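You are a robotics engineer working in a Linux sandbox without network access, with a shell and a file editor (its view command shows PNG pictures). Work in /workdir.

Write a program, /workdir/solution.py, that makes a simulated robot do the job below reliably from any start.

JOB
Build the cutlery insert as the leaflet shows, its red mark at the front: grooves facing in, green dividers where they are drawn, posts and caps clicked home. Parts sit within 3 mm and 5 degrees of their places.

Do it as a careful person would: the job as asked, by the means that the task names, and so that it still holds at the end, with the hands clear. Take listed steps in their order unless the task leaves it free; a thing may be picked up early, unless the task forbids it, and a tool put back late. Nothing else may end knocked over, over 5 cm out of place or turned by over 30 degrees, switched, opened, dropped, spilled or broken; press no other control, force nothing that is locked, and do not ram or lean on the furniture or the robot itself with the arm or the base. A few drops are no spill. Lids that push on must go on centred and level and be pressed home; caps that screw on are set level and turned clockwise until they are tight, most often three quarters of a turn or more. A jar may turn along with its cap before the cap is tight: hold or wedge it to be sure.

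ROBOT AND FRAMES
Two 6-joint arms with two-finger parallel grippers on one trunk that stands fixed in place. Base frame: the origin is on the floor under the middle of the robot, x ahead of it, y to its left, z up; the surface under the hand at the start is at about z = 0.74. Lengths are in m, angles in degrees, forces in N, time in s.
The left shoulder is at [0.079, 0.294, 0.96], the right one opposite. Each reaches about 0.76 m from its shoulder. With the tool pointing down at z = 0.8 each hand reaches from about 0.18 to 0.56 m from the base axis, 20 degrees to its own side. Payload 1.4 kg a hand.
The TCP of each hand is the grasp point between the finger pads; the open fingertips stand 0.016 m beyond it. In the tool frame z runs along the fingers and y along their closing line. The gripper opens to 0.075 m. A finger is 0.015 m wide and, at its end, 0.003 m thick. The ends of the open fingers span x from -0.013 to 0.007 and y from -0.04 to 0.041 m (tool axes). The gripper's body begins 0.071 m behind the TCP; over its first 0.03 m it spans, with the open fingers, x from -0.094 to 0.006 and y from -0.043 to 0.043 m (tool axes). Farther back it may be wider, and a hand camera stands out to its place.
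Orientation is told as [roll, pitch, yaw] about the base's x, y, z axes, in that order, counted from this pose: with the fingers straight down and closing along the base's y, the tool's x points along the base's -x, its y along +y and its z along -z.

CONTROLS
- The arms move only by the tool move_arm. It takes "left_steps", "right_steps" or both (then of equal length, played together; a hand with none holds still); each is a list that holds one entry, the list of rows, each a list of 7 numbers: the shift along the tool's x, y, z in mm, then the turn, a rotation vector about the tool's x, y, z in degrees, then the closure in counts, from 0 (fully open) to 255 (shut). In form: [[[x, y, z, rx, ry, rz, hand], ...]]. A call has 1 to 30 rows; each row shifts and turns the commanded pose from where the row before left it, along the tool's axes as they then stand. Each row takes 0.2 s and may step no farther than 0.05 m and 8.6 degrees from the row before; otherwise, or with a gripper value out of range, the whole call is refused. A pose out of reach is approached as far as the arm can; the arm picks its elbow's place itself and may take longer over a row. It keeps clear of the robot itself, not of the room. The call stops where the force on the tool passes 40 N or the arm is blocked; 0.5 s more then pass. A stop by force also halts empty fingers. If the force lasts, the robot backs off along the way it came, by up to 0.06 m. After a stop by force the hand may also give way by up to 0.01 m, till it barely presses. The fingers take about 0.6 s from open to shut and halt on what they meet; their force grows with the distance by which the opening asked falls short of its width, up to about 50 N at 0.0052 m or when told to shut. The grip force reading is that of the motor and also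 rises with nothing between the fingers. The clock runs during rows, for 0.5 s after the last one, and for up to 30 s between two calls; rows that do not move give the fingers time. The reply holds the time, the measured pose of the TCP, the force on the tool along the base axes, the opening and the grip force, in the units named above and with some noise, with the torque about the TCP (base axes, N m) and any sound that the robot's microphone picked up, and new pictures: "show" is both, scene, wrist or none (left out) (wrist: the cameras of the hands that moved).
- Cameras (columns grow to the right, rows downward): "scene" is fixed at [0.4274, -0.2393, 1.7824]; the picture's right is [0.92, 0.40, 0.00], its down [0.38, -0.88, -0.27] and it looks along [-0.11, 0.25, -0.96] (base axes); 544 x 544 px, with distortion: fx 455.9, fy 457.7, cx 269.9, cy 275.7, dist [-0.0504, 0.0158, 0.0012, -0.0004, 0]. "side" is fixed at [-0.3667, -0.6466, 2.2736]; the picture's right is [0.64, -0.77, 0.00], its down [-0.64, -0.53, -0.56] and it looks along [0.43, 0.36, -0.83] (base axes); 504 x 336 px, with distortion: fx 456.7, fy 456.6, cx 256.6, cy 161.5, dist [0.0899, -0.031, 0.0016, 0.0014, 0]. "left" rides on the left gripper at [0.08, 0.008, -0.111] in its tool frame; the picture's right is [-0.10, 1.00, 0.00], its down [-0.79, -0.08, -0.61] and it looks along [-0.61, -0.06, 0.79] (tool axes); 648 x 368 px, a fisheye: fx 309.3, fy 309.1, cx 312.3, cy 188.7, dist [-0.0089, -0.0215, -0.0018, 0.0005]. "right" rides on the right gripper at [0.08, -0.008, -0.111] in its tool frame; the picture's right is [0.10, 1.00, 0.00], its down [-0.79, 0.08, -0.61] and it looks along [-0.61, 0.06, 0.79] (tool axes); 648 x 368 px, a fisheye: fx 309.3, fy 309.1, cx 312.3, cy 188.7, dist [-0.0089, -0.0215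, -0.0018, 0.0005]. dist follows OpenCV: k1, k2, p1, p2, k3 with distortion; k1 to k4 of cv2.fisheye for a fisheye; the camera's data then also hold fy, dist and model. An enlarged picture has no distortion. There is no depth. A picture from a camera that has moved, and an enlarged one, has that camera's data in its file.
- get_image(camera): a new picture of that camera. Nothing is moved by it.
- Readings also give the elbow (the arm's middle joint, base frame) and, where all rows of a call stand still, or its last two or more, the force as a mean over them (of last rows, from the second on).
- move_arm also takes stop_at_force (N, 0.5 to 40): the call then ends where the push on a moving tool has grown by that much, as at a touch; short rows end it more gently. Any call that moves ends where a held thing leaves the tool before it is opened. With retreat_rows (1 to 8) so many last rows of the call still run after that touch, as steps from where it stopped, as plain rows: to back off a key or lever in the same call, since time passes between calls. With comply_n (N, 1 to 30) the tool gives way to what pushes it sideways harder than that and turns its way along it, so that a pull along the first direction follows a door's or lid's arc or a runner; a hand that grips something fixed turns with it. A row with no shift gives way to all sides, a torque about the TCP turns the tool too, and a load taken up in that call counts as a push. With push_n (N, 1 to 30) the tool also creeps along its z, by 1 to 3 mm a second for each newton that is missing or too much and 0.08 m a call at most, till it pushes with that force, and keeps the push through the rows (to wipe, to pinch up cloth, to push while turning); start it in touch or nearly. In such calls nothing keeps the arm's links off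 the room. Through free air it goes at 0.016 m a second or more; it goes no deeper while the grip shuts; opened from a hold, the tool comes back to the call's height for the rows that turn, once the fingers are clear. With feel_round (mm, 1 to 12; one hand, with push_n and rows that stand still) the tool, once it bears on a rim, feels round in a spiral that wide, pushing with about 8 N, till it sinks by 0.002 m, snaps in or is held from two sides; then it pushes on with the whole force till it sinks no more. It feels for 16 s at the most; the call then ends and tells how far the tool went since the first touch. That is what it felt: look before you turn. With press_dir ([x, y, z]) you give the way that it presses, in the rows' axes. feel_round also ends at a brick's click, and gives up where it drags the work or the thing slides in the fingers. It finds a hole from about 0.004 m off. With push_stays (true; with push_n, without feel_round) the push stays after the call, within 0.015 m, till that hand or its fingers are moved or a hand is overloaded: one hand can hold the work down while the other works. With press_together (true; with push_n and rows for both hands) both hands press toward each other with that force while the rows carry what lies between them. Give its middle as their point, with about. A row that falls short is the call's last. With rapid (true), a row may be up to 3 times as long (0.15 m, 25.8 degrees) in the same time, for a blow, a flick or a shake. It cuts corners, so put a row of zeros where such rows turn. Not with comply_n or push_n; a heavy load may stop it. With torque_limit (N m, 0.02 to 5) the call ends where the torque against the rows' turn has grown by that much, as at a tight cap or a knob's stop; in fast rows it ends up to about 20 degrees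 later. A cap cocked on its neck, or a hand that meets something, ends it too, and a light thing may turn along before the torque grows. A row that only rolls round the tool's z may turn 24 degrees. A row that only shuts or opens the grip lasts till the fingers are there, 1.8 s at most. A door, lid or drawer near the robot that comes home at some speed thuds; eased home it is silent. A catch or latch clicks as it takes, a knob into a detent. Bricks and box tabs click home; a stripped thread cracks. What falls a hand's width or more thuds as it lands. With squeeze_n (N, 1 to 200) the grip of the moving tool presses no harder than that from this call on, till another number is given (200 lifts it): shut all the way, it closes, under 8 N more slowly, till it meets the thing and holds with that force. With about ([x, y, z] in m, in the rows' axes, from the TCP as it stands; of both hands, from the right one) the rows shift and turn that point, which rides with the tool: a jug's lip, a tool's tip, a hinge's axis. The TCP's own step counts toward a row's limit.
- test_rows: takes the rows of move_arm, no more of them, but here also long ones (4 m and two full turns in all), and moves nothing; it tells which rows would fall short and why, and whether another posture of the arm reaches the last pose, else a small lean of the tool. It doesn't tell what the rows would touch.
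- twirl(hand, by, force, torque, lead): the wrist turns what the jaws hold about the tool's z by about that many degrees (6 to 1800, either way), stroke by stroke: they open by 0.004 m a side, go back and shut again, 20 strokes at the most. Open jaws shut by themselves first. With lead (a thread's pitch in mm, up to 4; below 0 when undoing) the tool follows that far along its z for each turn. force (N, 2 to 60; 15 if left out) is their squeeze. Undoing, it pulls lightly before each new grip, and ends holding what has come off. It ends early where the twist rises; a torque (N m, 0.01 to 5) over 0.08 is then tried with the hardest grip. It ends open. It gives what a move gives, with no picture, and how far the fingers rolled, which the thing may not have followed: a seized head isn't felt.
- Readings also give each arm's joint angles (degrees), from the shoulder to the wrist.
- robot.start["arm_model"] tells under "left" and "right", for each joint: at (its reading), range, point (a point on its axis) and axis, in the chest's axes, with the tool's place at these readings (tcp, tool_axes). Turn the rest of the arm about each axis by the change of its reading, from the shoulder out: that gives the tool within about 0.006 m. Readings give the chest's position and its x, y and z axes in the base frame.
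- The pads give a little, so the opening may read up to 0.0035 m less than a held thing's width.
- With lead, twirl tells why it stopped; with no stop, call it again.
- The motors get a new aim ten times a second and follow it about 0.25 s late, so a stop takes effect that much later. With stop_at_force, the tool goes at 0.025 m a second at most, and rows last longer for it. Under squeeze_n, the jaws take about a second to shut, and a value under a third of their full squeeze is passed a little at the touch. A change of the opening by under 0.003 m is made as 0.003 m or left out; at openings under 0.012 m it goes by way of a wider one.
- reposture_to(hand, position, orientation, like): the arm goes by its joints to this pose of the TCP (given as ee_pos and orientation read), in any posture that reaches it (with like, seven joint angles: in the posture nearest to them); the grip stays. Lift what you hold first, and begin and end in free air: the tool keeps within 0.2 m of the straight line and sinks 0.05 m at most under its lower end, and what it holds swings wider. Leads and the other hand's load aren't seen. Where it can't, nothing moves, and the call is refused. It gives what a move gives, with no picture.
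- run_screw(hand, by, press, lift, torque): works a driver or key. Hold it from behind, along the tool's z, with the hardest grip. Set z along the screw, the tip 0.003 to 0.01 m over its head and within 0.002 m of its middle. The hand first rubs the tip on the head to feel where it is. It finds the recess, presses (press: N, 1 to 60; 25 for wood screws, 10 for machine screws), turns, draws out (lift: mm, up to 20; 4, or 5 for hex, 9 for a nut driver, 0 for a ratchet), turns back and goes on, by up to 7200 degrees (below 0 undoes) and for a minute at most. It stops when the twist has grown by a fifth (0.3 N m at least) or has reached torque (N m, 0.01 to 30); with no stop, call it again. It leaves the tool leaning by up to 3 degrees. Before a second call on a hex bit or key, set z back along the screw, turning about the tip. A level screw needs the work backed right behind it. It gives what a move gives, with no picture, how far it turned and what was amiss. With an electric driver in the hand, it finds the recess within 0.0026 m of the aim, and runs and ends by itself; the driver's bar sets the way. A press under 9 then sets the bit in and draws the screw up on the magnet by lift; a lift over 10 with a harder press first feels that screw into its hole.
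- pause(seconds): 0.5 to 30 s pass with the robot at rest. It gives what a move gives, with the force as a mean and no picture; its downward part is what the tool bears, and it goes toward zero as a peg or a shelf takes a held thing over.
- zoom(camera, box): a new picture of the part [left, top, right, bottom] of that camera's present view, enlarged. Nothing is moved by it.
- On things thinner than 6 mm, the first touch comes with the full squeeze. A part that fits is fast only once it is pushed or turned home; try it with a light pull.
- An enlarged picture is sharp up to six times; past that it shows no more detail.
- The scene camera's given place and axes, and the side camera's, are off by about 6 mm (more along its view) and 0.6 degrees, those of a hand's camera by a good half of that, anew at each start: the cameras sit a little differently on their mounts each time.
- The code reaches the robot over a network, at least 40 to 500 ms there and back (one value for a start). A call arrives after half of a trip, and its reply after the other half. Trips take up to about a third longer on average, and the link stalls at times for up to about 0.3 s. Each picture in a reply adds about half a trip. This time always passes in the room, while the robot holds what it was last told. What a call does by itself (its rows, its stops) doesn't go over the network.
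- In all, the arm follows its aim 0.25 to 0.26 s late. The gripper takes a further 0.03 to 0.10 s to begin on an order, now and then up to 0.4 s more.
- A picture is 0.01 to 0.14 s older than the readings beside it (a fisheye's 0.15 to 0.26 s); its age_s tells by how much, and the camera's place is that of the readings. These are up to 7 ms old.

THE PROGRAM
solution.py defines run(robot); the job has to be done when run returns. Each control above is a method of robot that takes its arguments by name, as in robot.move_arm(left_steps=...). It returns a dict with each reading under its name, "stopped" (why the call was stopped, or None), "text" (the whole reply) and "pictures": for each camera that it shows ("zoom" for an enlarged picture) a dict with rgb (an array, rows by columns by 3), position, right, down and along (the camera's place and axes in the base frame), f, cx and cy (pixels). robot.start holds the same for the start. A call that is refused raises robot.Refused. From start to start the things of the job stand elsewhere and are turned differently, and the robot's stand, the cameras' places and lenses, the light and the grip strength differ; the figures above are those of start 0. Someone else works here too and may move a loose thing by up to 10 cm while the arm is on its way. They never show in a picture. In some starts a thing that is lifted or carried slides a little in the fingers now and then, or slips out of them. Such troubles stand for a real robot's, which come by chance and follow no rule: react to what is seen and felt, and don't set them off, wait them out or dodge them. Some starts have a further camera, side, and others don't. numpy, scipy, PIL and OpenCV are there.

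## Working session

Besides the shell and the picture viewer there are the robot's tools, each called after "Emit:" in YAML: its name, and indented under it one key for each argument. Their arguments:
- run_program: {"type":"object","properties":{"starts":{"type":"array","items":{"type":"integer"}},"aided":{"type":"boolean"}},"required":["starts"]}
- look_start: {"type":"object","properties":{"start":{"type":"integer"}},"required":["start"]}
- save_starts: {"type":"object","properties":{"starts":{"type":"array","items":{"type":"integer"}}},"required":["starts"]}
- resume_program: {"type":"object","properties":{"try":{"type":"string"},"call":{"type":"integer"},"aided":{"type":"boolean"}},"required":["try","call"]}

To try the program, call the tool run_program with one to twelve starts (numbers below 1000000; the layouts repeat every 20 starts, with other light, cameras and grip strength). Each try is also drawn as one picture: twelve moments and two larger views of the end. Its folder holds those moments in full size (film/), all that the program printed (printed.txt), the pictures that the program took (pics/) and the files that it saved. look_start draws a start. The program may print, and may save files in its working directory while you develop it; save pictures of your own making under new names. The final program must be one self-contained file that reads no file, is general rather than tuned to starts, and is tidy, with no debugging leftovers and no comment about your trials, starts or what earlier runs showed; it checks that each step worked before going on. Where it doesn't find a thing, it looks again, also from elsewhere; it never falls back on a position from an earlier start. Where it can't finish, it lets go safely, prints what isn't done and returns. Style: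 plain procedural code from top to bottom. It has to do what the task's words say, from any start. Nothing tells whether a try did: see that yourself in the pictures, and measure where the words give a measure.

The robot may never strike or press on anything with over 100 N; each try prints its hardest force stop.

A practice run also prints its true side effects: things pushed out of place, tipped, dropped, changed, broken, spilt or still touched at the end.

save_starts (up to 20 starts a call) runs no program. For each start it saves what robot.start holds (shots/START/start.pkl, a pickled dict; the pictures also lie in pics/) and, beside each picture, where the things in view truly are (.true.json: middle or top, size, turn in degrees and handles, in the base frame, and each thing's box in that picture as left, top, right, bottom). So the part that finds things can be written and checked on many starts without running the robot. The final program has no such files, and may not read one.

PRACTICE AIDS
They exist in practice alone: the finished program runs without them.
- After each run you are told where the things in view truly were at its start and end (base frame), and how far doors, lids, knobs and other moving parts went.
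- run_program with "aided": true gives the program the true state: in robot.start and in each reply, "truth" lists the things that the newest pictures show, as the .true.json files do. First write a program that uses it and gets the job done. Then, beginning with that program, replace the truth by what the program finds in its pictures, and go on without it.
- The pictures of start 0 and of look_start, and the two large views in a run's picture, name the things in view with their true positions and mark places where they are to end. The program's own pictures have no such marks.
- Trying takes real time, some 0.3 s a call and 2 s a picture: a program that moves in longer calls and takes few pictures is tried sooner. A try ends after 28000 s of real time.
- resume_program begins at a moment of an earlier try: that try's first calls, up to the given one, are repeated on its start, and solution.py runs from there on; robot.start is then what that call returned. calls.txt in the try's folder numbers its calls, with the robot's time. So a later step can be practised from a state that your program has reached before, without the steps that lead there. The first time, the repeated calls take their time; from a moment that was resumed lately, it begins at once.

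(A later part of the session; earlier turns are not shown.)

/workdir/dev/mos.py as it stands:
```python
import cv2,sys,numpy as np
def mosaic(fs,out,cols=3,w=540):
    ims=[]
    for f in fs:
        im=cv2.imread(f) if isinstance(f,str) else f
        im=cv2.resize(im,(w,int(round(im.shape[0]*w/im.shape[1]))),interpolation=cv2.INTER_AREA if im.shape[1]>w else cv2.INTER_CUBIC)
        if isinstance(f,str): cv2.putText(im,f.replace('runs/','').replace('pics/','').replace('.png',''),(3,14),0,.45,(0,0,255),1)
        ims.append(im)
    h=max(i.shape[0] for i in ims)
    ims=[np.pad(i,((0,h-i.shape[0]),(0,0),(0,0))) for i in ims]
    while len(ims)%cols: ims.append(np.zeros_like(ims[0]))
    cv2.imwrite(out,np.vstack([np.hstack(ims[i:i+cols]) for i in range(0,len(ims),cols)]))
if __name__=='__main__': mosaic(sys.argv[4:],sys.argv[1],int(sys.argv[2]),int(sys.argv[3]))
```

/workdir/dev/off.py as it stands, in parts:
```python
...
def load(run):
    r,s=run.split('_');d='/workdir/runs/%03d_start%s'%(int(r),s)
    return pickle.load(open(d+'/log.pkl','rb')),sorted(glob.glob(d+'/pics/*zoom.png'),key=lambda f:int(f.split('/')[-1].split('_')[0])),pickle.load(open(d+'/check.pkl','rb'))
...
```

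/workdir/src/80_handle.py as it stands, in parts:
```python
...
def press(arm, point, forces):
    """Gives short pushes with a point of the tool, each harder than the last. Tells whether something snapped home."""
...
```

View /workdir/v/b.png

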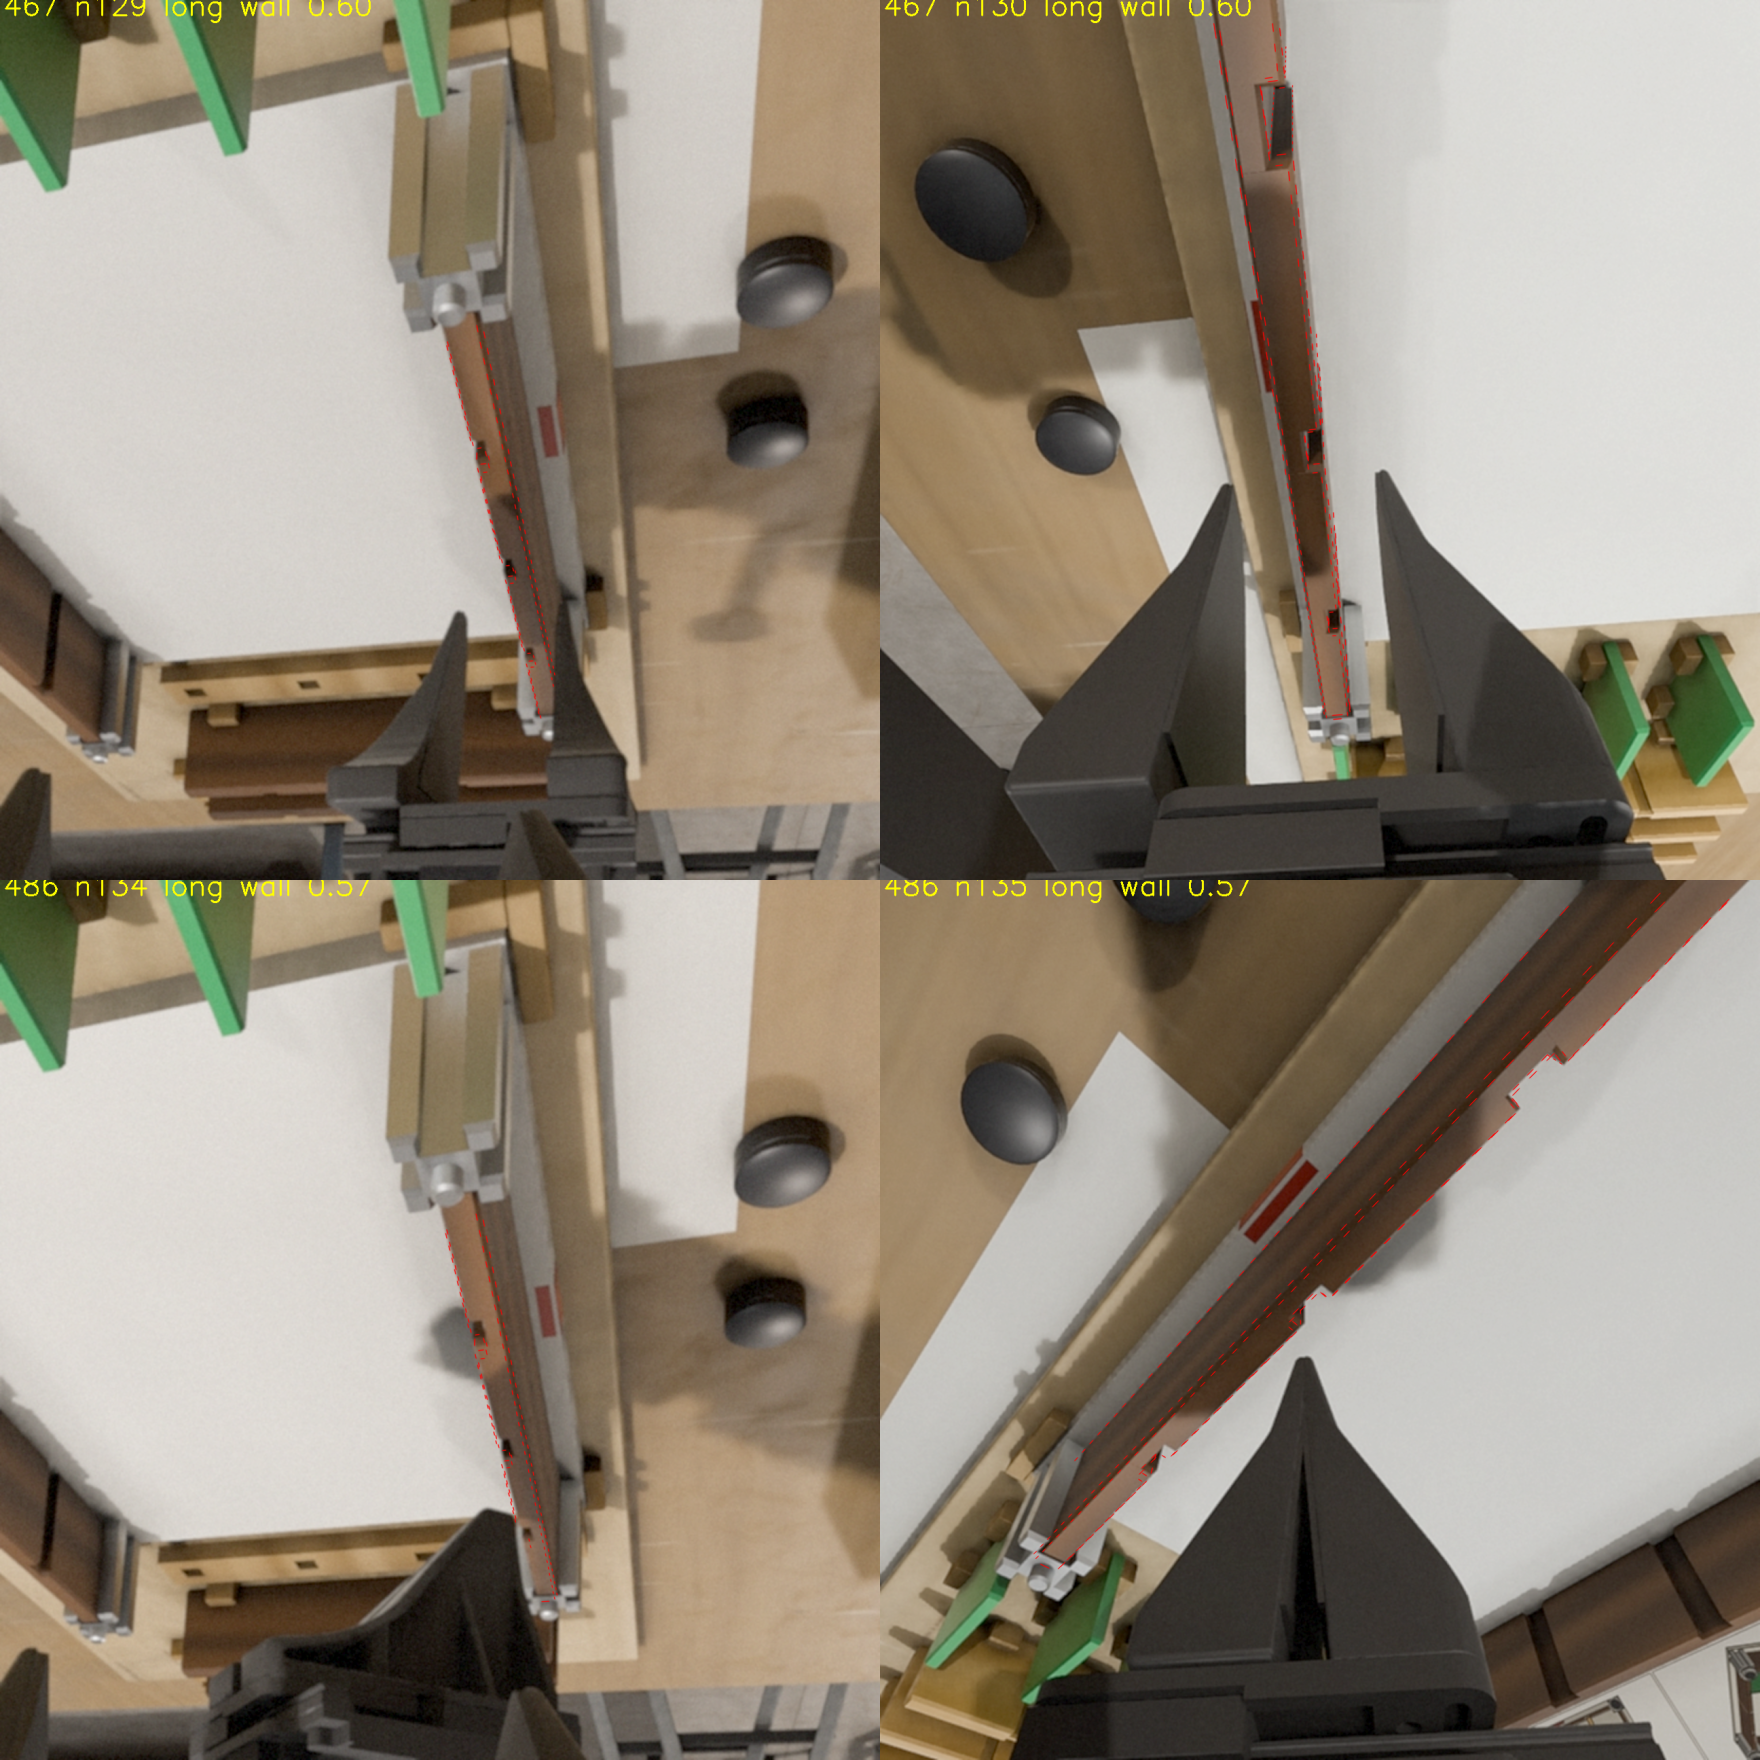

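View /workdir/v/a.png

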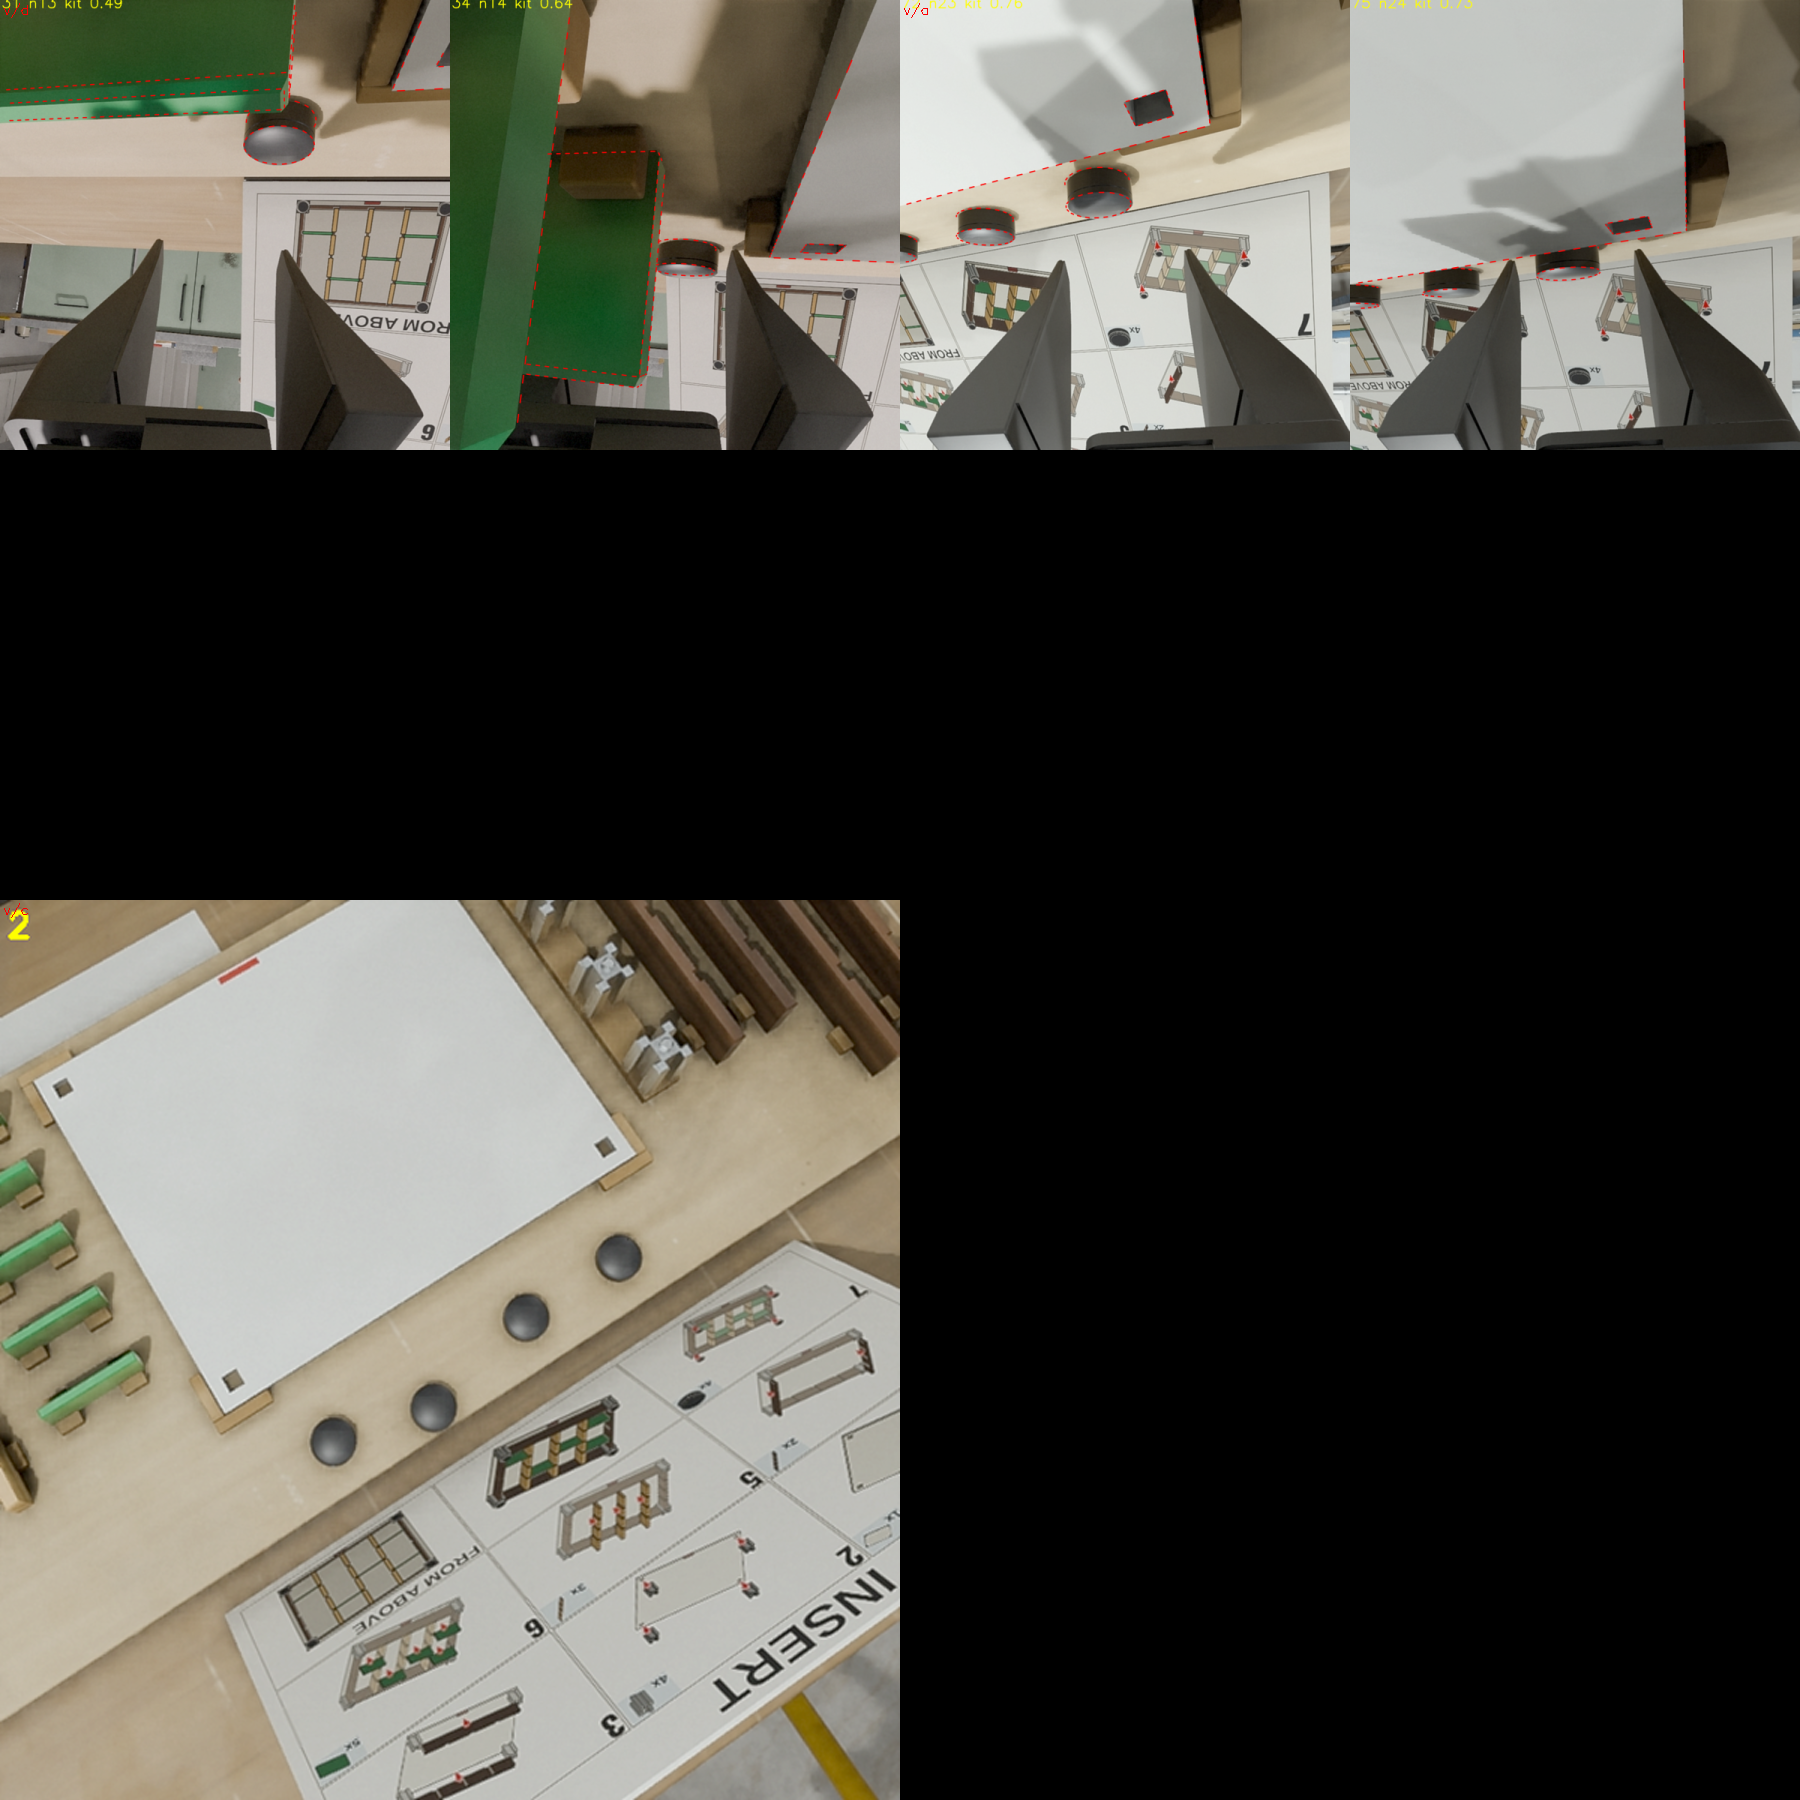

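```bash
cd /workdir; cat > dev/j.py <<'E'
import sys,pickle,re
r,s=sys.argv[1].split('_');L=pickle.load(open('runs/%03d_start%s/log.pkl'%(int(r),s),'rb'));h=sys.argv[2]
for e in L:
    if e['k']=='call' and int(sys.argv[3])<=e['n']<=int(sys.argv[4]):
        d=dict(l.split(': ',1) for l in e['text'].split('\n') if ': ' in l)
        print(e['n'],d.get('time_s'),*[d.get(h+k) for k in ('_joint angles','_ee_pos','_contact_force','_grip_width')])
E
python3 dev/j.py 18_30 right 23 31; python3 dev/j.py 18_31 left 50 56; python3 dev/j.py 18_31 right 26 30;  python3 dev/j.py 18_31 left 29 30; python3 dev/show.py 18_33 649 655 -k fit | cut -c1-170; python3 dev/show.py 18_31 19 20 -k note | tail -1
```

```text
24 51.7 [18.8, 71.1, 0.0, 48.9, 19.9, 112.6, 28.4] [0.6741, -0.1377, 0.769] [8.7, 3.9, -1.4] 0.05
26 52.9 [18.8, 70.3, 0.0, 50.1, 19.8, 111.8, 28.7] [0.6717, -0.1363, 0.7703] [8.0, 3.2, -1.9] 0.05
27 53.7 [18.8, 70.2, 0.0, 49.4, 19.5, 111.9, 28.7] [0.6766, -0.1347, 0.7775] [7.4, 2.6, -1.4] 0.05
28 54.5 [18.9, 70.2, 0.0, 49.6, 19.6, 111.9, 29.0] [0.6747, -0.134, 0.775] [5.6, 1.8, -0.8] 0.05
29 55.3 [18.8, 70.1, 0.0, 50.6, 19.3, 111.9, 28.3] [0.6719, -0.1365, 0.7708] [5.1, 2.2, -1.4] 0.05
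30 56.1 [18.8, 70.1, 0.0, 50.3, 19.3, 112.8, 28.3] [0.6733, -0.1391, 0.7732] [2.7, 1.2, -1.4] 0.05
31 57.7 [18.8, 70.0, 0.0, 49.5, 19.3, 112.9, 28.1] [0.6773, -0.1381, 0.7791] [2.0, 0.9, -1.0] 0.0
50 86.3 [17.7, 74.6, 0.0, 42.4, 18.1, 93.2, 3.8] [0.6889, 0.1056, 0.7713] [1.7, 0.5, -1.4] 0.0501
52 87.4 [17.6, 74.3, 0.0, 42.1, 17.6, 93.0, 3.5] [0.6933, 0.1059, 0.7774] [1.8, -0.8, -1.1] 0.0501
53 88.2 [17.5, 74.3, 0.0, 43.1, 17.6, 93.4, 3.9] [0.6896, 0.109, 0.7714] [5.6, -2.0, -0.9] 0.0501
54 88.9 [17.6, 74.4, 0.0, 41.7, 17.8, 93.3, 3.5] [0.6945, 0.1067, 0.7788] [-5.3, 2.5, 0.3] 0.0501
55 89.7 [17.7, 74.3, 0.0, 42.3, 17.9, 93.4, 3.9] [0.6913, 0.106, 0.7753] [4.4, -1.5, 0.7] 0.0501
56 91.1 [17.6, 74.5, 0.0, 42.6, 18.3, 93.4, 4.1] [0.6887, 0.1076, 0.7706] [-2.7, 1.0, 0.4] 0.0
26 51.6 [18.4, 74.5, 0.0, 41.8, 17.0, 90.2, 5.5] [0.6901, -0.0863, 0.7793] [-2.2, -1.7, -1.0] 0.0501
27 52.4 [18.3, 74.8, 0.0, 43.2, 14.7, 90.4, 5.4] [0.6914, -0.0874, 0.7723] [6.1, 1.6, 1.1] 0.0501
28 53.2 [18.4, 73.8, 0.0, 44.6, 14.8, 90.4, 5.1] [0.6882, -0.0886, 0.7733] [6.4, 1.7, -1.8] 0.0501
29 54.0 [18.4, 73.5, 0.0, 44.9, 14.2, 90.5, 5.2] [0.6898, -0.0879, 0.7765] [-2.2, -0.7, -0.6] 0.0501
30 55.4 [18.4, 73.5, 0.0, 44.1, 14.2, 90.5, 5.1] [0.6931, -0.0867, 0.7821] [-2.0, -0.9, 0.8] 0.0266
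29 54.0 [-12.1, 13.8, 0.0, 84.5, 74.0, 49.9, -75.2] [0.4211, 0.3013, 1.0117] [1.9, 0.5, 0.6] 0.075
30 55.4 [-12.1, 13.8, 0.0, 84.6, 74.0, 49.9, -75.2] [0.421, 0.3013, 1.0117] [1.2, 0.0, 0.8] 0.075
n649 [1119] kit 0.58 [ 0.67  0.13 -0.52 -0.   -0.   -0.04] sd [0.32 0.31 0.26 0.09 0.09 0.07] [(289, 478)]
n649 [1120] cap 0.59 [-0.02  0.15  0.06  0.04 -0.11  0.  ] sd [0.13 0.12 0.1  0.46 0.43 1.  ] [(288, 28), (289, 30)]
n651 [1125] kit 0.61 [ 0.31 -0.01  0.36  0.01 -0.04  0.09] sd [0.49 0.43 0.24 0.05 0.05 0.05] [(290, 1038)]
n654 [1128] kit 0.69 [-0.24 -0.31 -0.33  0.1  -0.03  0.14] sd [0.24 0.22 0.21 0.14 0.1  0.08] [(291, 396)]
n654 [1129] cap 0.00 [ 0.  0.  0. -0.  0. -0.] sd [1.  1.  0.3 0.7 0.7 1.5] [(291, 6)]
n654 [1130] cap 0.00 [ 0.  0.  0. -0.  0. -0.] sd [5.  5.  0.3 0.7 0.7 1.5] [(291, 6)]
n19 carry cap right 6.9 lean 0 w 28.0 grip [-9.04 -2.42 18.76] [ 15. -45.   0.] to [-190. -110.]
```

```bash
cd /workdir; cat > dev/st.py <<'E'
"""summary of runs: python3 dev/st.py 18 [-v]"""
import sys,pickle,glob,re,numpy as np
np.set_printoptions(precision=1,suppress=True,linewidth=190)
for d in sorted(glob.glob('runs/%03d_start*'%int(sys.argv[1]))):
    try: L=pickle.load(open(d+'/log.pkl','rb'))
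    except Exception: print(d,'no log');continue
    out=[];what='';tries=0;press=[];steers=[];held=False;calls=[e for e in L if e['k']=='call']
    for i,e in enumerate(L):
        if e['k']=='note':
            t=e['text']
            if t.startswith('carry'): what=' '.join(t.split(' grip')[0].split()[1:]).replace('lean 0 ','')+' to'+t.split(' to')[1].replace(' ','');tries=0
            if t.startswith('gripped'): held=True
            if t.startswith('seated'):
                held=False
                if tries>1: out.append(f"n{e['n']} {what}: {tries} landings")
            if t.startswith('seen in'): tries+=1
            if t.startswith('pressed') and 'True' in t: press.append(what[0]+t.split()[1])
            if t.startswith(('TROUBLE','touch','cap at','travel','!')): out.append(f"n{e['n']} {t[:110]}")
        if e['k']=='fit' and held and e['what']!='kit' and e['score']>.25 and (abs(e['six'][:3]).max()>3.5 or abs(e['six'][3:]).max()>4): out.append(f"n{e['n']} [{i}] {what}: shift {e['six']} {e['score']:.2f}")
        if e['k']=='fit' and e['score']<.33: out.append(f"n{e['n']} [{i}] weak {e['what']} {e['score']:.2f}")
        if e['k']=='call' and (e['stopped'] or 'heard' in e['text'] and 'snap' not in e['text']): out.append(f"n{e['n']} {what}: {e['stopped']} {re.findall('heard.*',e['text'])}"[:150])
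    print(d[5:],'calls',calls[-1]['n'],'nudges',sum(e['k']=='steer' for e in L),' '.join(press))
    for o in out[:int(sys.argv[2]) if len(sys.argv)>2 else 12]: print('    ',o)
E
python3 dev/st.py 18 20
```

```text
018_start22 calls 355 nudges 81 p26 p31 p32 p32
     n150 touch post left 0.3 [13. 48. 68. 44. 90. -2.] [0. 0. 0.]
     n298 [501] long wall left 0.0 w 10.0 to[-108.0.]: shift [-0.6 -0.1  3.5  0.2 -0.5  0. ] 0.59
     n309 long wall left 0.0 w 10.0 to[-108.0.]: 2 landings
     n313 touch long wall left 0.0 [44. 35. 92. 47. 90. -2.] [0. 0. 0.]
     n325 touch long wall left 0.0 [44. 34. 93. 47. 90. -2.] [0. 0. 0.]
     n339 touch long wall left 0.0 [45. 33. 92. 49. 90. -2.] [ 0. -0.  0.]
     n352 TROUBLE the long wall does not go home
018_start23 calls 849 nudges 221 p26 p26 p32 p20 c20 c32 c32 c26
     n299 travel right lacking 5
018_start24 calls 1172 nudges 342 p26 p32 p26 p26 c26 c20 c32 c32
     n286 [473] weak kit 0.00
     n287 [474] weak kit 0.00
     n290 [478] weak kit 0.00
     n291 [479] weak kit 0.00
     n295 [488] weak kit 0.00
     n296 [489] weak kit 0.00
     n301 [499] weak kit 0.00
     n302 [500] weak kit 0.00
     n305 [505] weak kit 0.00
     n306 [506] weak kit 0.00
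     n309 [510] weak kit 0.00
     n310 [511] weak kit 0.00
     n314 [520] weak kit 0.00
     n315 [521] weak kit 0.00
     n320 [531] weak kit 0.00
     n321 [532] weak kit 0.00
     n324 [537] weak kit 0.00
     n325 [538] weak kit 0.00
     n328 [542] weak kit 0.00
     n329 [543] weak kit 0.00
018_start25 calls 320 nudges 56 p32 p26 p20 p26
     n35 [50] cap left 1.0 w 28.0 to[-190.40.]: shift [ 2.3  0.1 -4.   0.6  0.9 -0.4] 0.60
     n116 post left 3.2 w 26.0 to[108.-138.]: stopped in row 8 (left hand): the arm was blocked; the commanded pose is now the measured one ['heard: snap']
     n283 touch long wall left 0.0 [43. 37. 90. 51. 92.  1.] [ 0. -0.  0.]
     n295 touch long wall left 0.0 [44. 37. 90. 51. 92.  1.] [ 0. -0.  0.]
     n306 touch long wall left 0.0 [44. 37. 90. 51. 92.  1.] [ 0. -0.  0.]
     n317 TROUBLE the long wall does not go home
018_start28 calls 47 nudges 3 
     n44 [65] weak cap 0.18
     n44 [66] weak cap 0.18
     n44 TROUBLE the cap is not where it was
018_start30 calls 34 nudges 6 
     n31 TROUBLE the fingers missed the cap
018_start31 calls 59 nudges 11 
     n56 TROUBLE the fingers missed the cap
018_start33 calls 657 nudges 181 p20 p20 p32 p26 c20
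     n197 [337] long wall left 4.6 w 10.0 to[108.0.]: shift [-2.2  0.4  8.3  0.1 -3.  -0.6] 0.43
     n197 [338] long wall left 4.6 w 10.0 to[108.0.]: shift [-3.8  0.1 13.5 -0.2 -0.4 -0.5] 0.59
     n201 [343] long wall left 4.6 w 10.0 to[108.0.]: shift [ 0.  -0.2  1.3 -0.2 -4.3 -0.2] 0.61
     n570 touch green divider left 0.0 [35. 32. 98. 49. 90.  0.] [-0.  0. -0.]
     n654 [1129] weak cap 0.00
     n654 [1130] weak cap 0.00
     n654 TROUBLE the cap is not where it was
018_start34 calls 1182 nudges 422 p32 p32 p31 p32 c32 c26 c32 c20
     n271 touch post right 0.0 [34. 39. 84. 55. 91.  1.] [0. 0. 0.]
     n349 [590] weak kit 0.00
     n350 [591] weak kit 0.00
     n356 [600] weak kit 0.00
     n357 [601] weak kit 0.00
     n389 [665] weak kit 0.00
     n390 [666] weak kit 0.00
     n413 [710] weak kit 0.00
     n414 [711] weak kit 0.00
     n428 long wall left 13.6 lean 20 w 10.0 to[108.0.]: 3 landings
     n432 touch long wall left 1.5 [25. 53. 66. 23. 89. -1.] [0. 0. 0.]
     n490 long wall left 0.0 w 10.0 to[-108.0.]: 2 landings
     n975 cap right 1.0 w 28.0 to[108.-138.]: stopped in row 8 (right hand): the arm was blocked; the commanded pose is now the measured one ['heard: snap'
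     n1115 cap left 0.6 w 28.0 to[108.138.]: 6 landings
018_start36 calls 1112 nudges 360 p32 p20 p26 p20 c26 c20 c26 c20
     n41 [62] cap right 5.7 w 28.0 to[-190.-180.]: shift [ 0.1  0.3 -0.6 -0.4 -4.2  0.3] 0.54
     n49 touch cap left -6.4 [ 20.  75.  53.   0.  92. -86.] [21.05 -6.4  -3.67]
     n64 [96] weak kit 0.31
     n64 cap at [149.68 101.76   0.09]
     n87 touch cap left -6.4 [ 25.  76.  53.  -1.  93. -84.] [20.54 -7.88 -3.67]
     n101 cap at [148.04  71.98  -0.02]
     n125 touch cap right -5.4 [ 23.  77.  54.  -9.  77. -96.] [17.49 13.35 -3.67]
     n140 cap at [146.31 -67.87   0.12]
     n222 post right 1.4 w 26.0 to[108.-138.]: stopped in row 7 (right hand): the arm was blocked; the commanded pose is now the measured one ['heard: snap
     n340 post left 1.4 w 26.0 to[-108.-138.]: 2 landings
     n485 touch long wall left 0.2 [38. 50. 65. 52. 89.  3.] [0. 0. 0.]
     n514 travel left lacking 2
     n825 [1404] green divider right 3.0 w 64.0 to[52.-34.5]: shift [-8.5  2.   9.3 -0.8 10.7 -0.9] 0.54
     n911 green divider right 3.7 w 64.0 to[-52.103.5]: 2 landings
     n955 green divider right 2.0 w 64.0 to[-52.-103.5]: 2 landings
     n992 [1703] cap right 1.4 w 28.0 to[108.-138.]: shift [-0.6  0.5  1.2  0.   4.6 -0.3] 0.46
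     n1031 [1774] cap left 1.5 w 28.0 to[108.138.]: shift [ 0.1 -1.2  0.4  1.5  5.9  0. ] 0.49
018_start37 calls 752 nudges 217 p32 p20 p24 p26 c20 c20 c20 c20
     n94 post left 0.0 w 26.0 to[108.138.]: 2 landings
     n133 touch post right 0.0 [ 42.  21. 109.  45.  91.  -0.] [0. 0. 0.]
     n227 [383] long wall left 0.0 w 10.0 to[-108.0.]: shift [ 1.   0.4 -3.8 -0.1  0.7 -0.3] 0.54
     n654 cap right 0.0 w 28.0 to[108.-138.]: 2 landings
018_start39 calls 51 nudges 5 
     n48 [71] weak cap 0.17
     n48 [72] weak cap 0.18
     n48 TROUBLE the cap is not where it was
```

```bash
cd /workdir
python3 dev/show.py 18_33 183 205 -k note,fit | grep -v kit| cut -c1-130;python3 dev/show.py 18_36 810 830 -k note,fit | grep -v kit| cut -c1-130; python3 dev/show.py 18_34 1060 1116 -k note | cut -c1-100;python3 dev/show.py 18_34 340 445 -k note | cut -c1-130
```

```text
n185 [316] long wall 0.71 [-0.09 -0.25 -0.01 -0.13  0.09  0.08] sd [0.21 0.14 0.28 0.17 0.25 0.04] [(87, 183)]
n194 gripped 9.6 [-0.08 -0.1   0.09  0.22 -0.34  0.06]
n197 [337] long wall 0.43 [-2.22  0.39  8.35  0.06 -3.01 -0.61] sd [0.14 0.05 0.18 0.24 0.12 0.05] [(89, 54), (90, 128)]
n197 [338] long wall 0.59 [-3.82  0.13 13.48 -0.17 -0.4  -0.52] sd [0.11 0.06 0.14 0.2  0.15 0.04] [(89, 44), (90, 130)]
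n201 [343] long wall 0.61 [ 0.04 -0.16  1.27 -0.2  -4.33 -0.2 ] sd [0.18 0.07 0.22 0.22 0.16 0.05] [(91, 59), (92, 133)]
n204 [347] long wall 0.64 [ 0.39  0.19 -0.53  0.39 -0.07  0.02] sd [0.13 0.05 0.16 0.16 0.08 0.05] [(93, 144), (94, 131)]
n811 gripped 63.0 [-0.71  0.43 -0.33 -0.51  0.12  0.15]
n814 [1384] green divider 0.55 [ 1.63 -0.25  0.69  0.1  -3.13 -0.25] sd [0.32 0.23 0.35 0.5  0.4  0.36] [(326, 11), (327, 77)]
n817 [1388] green divider 0.57 [-1.55 -0.18 -0.53 -0.26  2.92  0.1 ] sd [0.21 0.14 0.2  0.24 0.35 0.17] [(328, 26), (329, 77)]
n820 [1392] green divider 0.55 [-0.46  0.28  0.27  0.42  0.72 -0.01] sd [0.22 0.15 0.2  0.24 0.35 0.17] [(330, 25), (331, 76)]
n822 hover [-0.52 -0.15 -3.72 -0.26 -0.4   0.15] [ 31.  52.  62.  29. 109.  27.]
n823 landed 5.6 [ 1.04 -0.07  6.07  0.88 -1.05  0.19] [-5.8, -4.6, -0.5]
n825 [1403] green divider 0.47 [ 0.1  -0.02 -0.08  0.13 -0.08  0.13] sd [0.23 0.16 0.21 0.26 0.39 0.2 ] [(333, 20), (334, 71)]
n825 [1404] green divider 0.54 [-8.47  2.05  9.32 -0.83 10.72 -0.86] sd [0.57 0.21 0.3  0.31 0.81 0.24] [(333, 18), (334, 68)]
n825 seen in 8.2 [ -2.33  -2.21   8.54   0.8  -11.78  -1.  ]
n826 seated [ -9.22  -1.07 -38.08  -1.02   1.9   -0.01] [5.3, 1.7, 1.5]
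n830 [1412] green divider 0.63 [-0.   -0.47 -0.27 -0.15 -0.39  0.51] sd [0.28 0.17 0.11 0.17 0.24 0.37] [(335, 36), (336, 59)]
n830 put green divider [ 0.47 -0.   -0.27  0.39 -0.15  0.51]
n830 checkpoint 830 calls+zooms
n830 carry green divider right 3.0 lean 0 w 64.0 grip [ 0.    7.96 48.37] [-90. -40.   0.] to [ 0.  34.5]
n1064 hover [-0.28  0.33 -4.83  0.51 -0.8  -1.61] [12. 52. 61. 39. 90. -3.]
n1065 landed 1.9 [ 0.42  0.29  2.31  0.36 -1.62 -1.62] [-4.8, 0.3, 0.8]
n1066 landed 2.3 [ 0.4   0.14  2.75  0.32 -1.69 -1.64] [-9.1, 1.9, 0.5]
n1067 landed 2.0 [ 0.3   0.19  2.52  0.29 -1.92 -1.63] [-5.0, 0.9, 1.6]
n1069 seen in 0.8 [ 0.05  0.67  1.2   0.33 -1.79 -1.57]
n1078 hover [ 0.13 -0.04 -4.48 -0.33 -0.26 -0.28] [12. 51. 63. 38. 89. -4.]
n1079 landed 1.2 [-0.36 -0.09  1.43 -0.44 -0.77 -0.28] [-2.8, 0.1, 1.4]
n1080 landed 1.5 [-0.83  0.05  1.7  -0.4  -0.67 -0.27] [-1.0, -0.9, 3.5]
n1081 landed 1.6 [-0.83 -0.04  1.78 -0.41 -0.67 -0.28] [-1.5, 0.0, 2.8]
n1083 seen in 1.5 [ 0.45  0.15  1.57 -0.33 -0.3  -0.27]
n1095 hover [-0.31  0.52 -4.44  0.43  0.38  0.65] [11. 52. 62. 39. 88. -5.]
n1096 landed 0.2 [-1.31  0.58  0.27  0.38  0.1   0.58] [-3.0, 0.8, 0.8]
n1097 landed 2.0 [-0.78  0.72  2.06  0.36 -0.09  0.61] [-4.4, 0.2, 1.5]
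n1098 landed 2.1 [-0.89  0.75  2.1   0.37 -0.07  0.6 ] [-3.2, 0.2, 3.6]
n1100 seen in 1.0 [-0.72  0.    1.14  0.42 -0.46  0.65]
n1110 hover [-0.43  0.07 -3.61  1.1  -1.14  0.92] [11. 51. 63. 38. 87. -5.]
n1111 landed 4.7 [ 1.03 -0.17  5.16  0.93 -2.06  0.91] [-6.0, 1.4, 0.3]
n1113 seen in 4.7 [ 0.24  1.03  4.87  0.15 -0.68  1.01]
n1114 pressed 20 3 False [-2.9, 0.2, -0.7] [-0.1  0.3 -0.4  0.1  0.1 -0.1]
n1115 pressed 26 3 True [3.3, -1.2, 0.6] [-0.1  0.4 -0.6  0.3 -0.   0.1]
n1115 seated [-0.49  0.5  -0.45  0.15 -0.85  0.92] [3.3, -1.2, 0.6]
n344 hover [ 0.    0.07 -8.21  0.27  0.42 -0.25] [ 24.  55.  55.  51.  98. 113.]
n345 landed -0.6 [ 0.46 -0.35  1.43 -0.9  -0.74 -0.29] [-7.0, 4.0, 0.1]
n346 landed 0.3 [-0.02  0.16  2.26 -0.86 -0.72 -0.31] [-3.3, 2.4, -0.2]
n347 landed 1.1 [-0.29  0.58  3.03 -0.83 -0.67 -0.24] [-2.9, 2.8, 1.7]
n350 seen in 1.6 [-0.29  0.36  3.58 -0.88 -1.06 -0.22]
n385 hover [-0.55 -0.55 -5.92 -1.6  -0.43  0.09] [ 23.  56.  53.  53.  96. 112.]
n386 landed -3.1 [-0.59 -0.6  -2.49  0.27 -1.87  0.05] [-4.9, 2.7, -0.3]
n387 landed 4.3 [ 0.78 -1.03  4.41  0.05 -2.43  0.04] [0.7, -0.1, 1.2]
n390 seen in 0.3 [ 1.23  1.42  1.7   0.59 -1.78  0.17]
n408 hover [-0.33 -0.28 -8.58  0.48 -0.39  0.13] [ 24.  55.  54.  52.  98. 112.]
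n409 landed 2.7 [-0.16 -0.15  2.77 -0.03 -0.56  0.07] [1.2, 0.0, 0.0]
n410 landed 4.0 [-0.29 -0.3   4.3  -0.12 -0.7   0.11] [-5.8, 2.2, 1.1]
n411 landed 4.5 [-0.43 -0.14  4.63  0.05 -0.79  0.11] [-5.6, 2.2, 1.8]
n414 seen in 3.2 [-0.79 -0.6   4.41 -0.51 -1.33 -0.07]
n415 close-up 167
n417 right_up 2 9 [-2.58  2.13 -5.01  0.49  0.75  0.03] [ 24.  57.  52.  52.  97. 112.]
n418 close-up 168
n420 right_up 2 9 [-1.79  1.59 -3.76  0.25  0.44  0.17] [ 24.  58.  51.  52.  98. 112.]
n421 close-up 169
n423 right_up 2 9 [-4.71  1.47 -4.83  0.71  1.06 -0.09] [ 23.  58.  50.  51.  98. 112.]
n424 close-up 170
n426 right_up 2 9 [-2.03  1.78 -5.3   0.41  0.55  0.05] [ 24.  59.  49.  52.  98. 112.]
n427 close-up 171
n428 seated [ -0.79  -0.6  -45.59  -0.52  18.67   0.02] [0.9, -1.7, 0.8]
n432 put long wall [-0.06 -0.59  3.44 -1.46 -0.64 -0.18]
n432 touch long wall left 1.5 [25. 53. 66. 23. 89. -1.] [0. 0. 0.]
n443 pressed 7 2 False [-2.9, 1.7, 0.3] [-0.   0.1 -0.1  1.2 -0.2  0. ]
```

```bash
cd /workdir; python3 dev/show.py 18_34 348 350 -k fit | cut -c1-190; python3 dev/show.py 18_24 266 292 -k fit,note | cut -c1-190 | tail -9; python3 dev/show.py 18_34 -p 592 w450; cp v/a.png v/b.png;  python3 dev/show.py 18_24 -p 475 w450; python3 dev/mos.py v/a.png 2 900 v/b.png v/a.png
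```

```text
n348 [589] kit 0.65 [-0.19 -0.21  0.27 -0.04 -0.    0.02] sd [0.45 0.41 0.3  0.04 0.04 0.06] [(142, 444)]
n349 [590] kit 0.00 [-0.  0.  0.  0. -0. -0.] sd [0.73 0.83 0.78 0.17 0.16 0.14] [(143, 9)]
n350 [591] kit 0.00 [-0.  0.  0.  0. -0. -0.] sd [1.27 1.42 1.32 0.29 0.27 0.25] [(144, 9)]
n350 [592] long wall 0.62 [-0.19 -0.1   0.52 -0.39 -0.05  0.04] sd [0.08 0.03 0.14 0.13 0.1  0.03] [(142, 131), (144, 178)]
n282 [469] long wall 0.58 [ 0.19 -0.64 -0.4   0.1  -1.01 -0.21] sd [0.08 0.04 0.14 0.18 0.11 0.05] [(128, 66), (129, 137)]
n285 [472] kit 0.66 [-0.19 -0.33  0.46 -0.05 -0.01  0.02] sd [0.43 0.4  0.29 0.04 0.04 0.06] [(130, 515)]
n286 [473] kit 0.00 [ 0. -0.  0. -0. -0. -0.] sd [1.38 1.31 1.2  0.28 0.27 0.26] [(131, 10)]
n287 [474] kit 0.00 [ 0. -0.  0. -0. -0. -0.] sd [2.25 2.14 1.95 0.46 0.45 0.43] [(132, 10)]
n287 [475] long wall 0.63 [-2.88 -0.07  0.97 -0.85  0.54 -0.07] sd [0.17 0.04 0.17 0.16 0.12 0.05] [(130, 121), (132, 140)]
n289 [477] kit 0.65 [-0.31 -0.44  0.31 -0.03  0.    0.04] sd [0.43 0.4  0.29 0.04 0.04 0.06] [(133, 513)]
n290 [478] kit 0.00 [ 0.  0.  0.  0.  0. -0.] sd [1.43 1.36 1.24 0.29 0.29 0.28] [(134, 7)]
n291 [479] kit 0.00 [ 0.  0.  0.  0.  0. -0.] sd [2.32 2.22 2.01 0.48 0.47 0.45] [(135, 7)]
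n291 [480] long wall 0.67 [-0.67 -0.04  0.22  0.33  0.03  0.04] sd [0.11 0.04 0.16 0.15 0.12 0.05] [(133, 121), (135, 135)]
```

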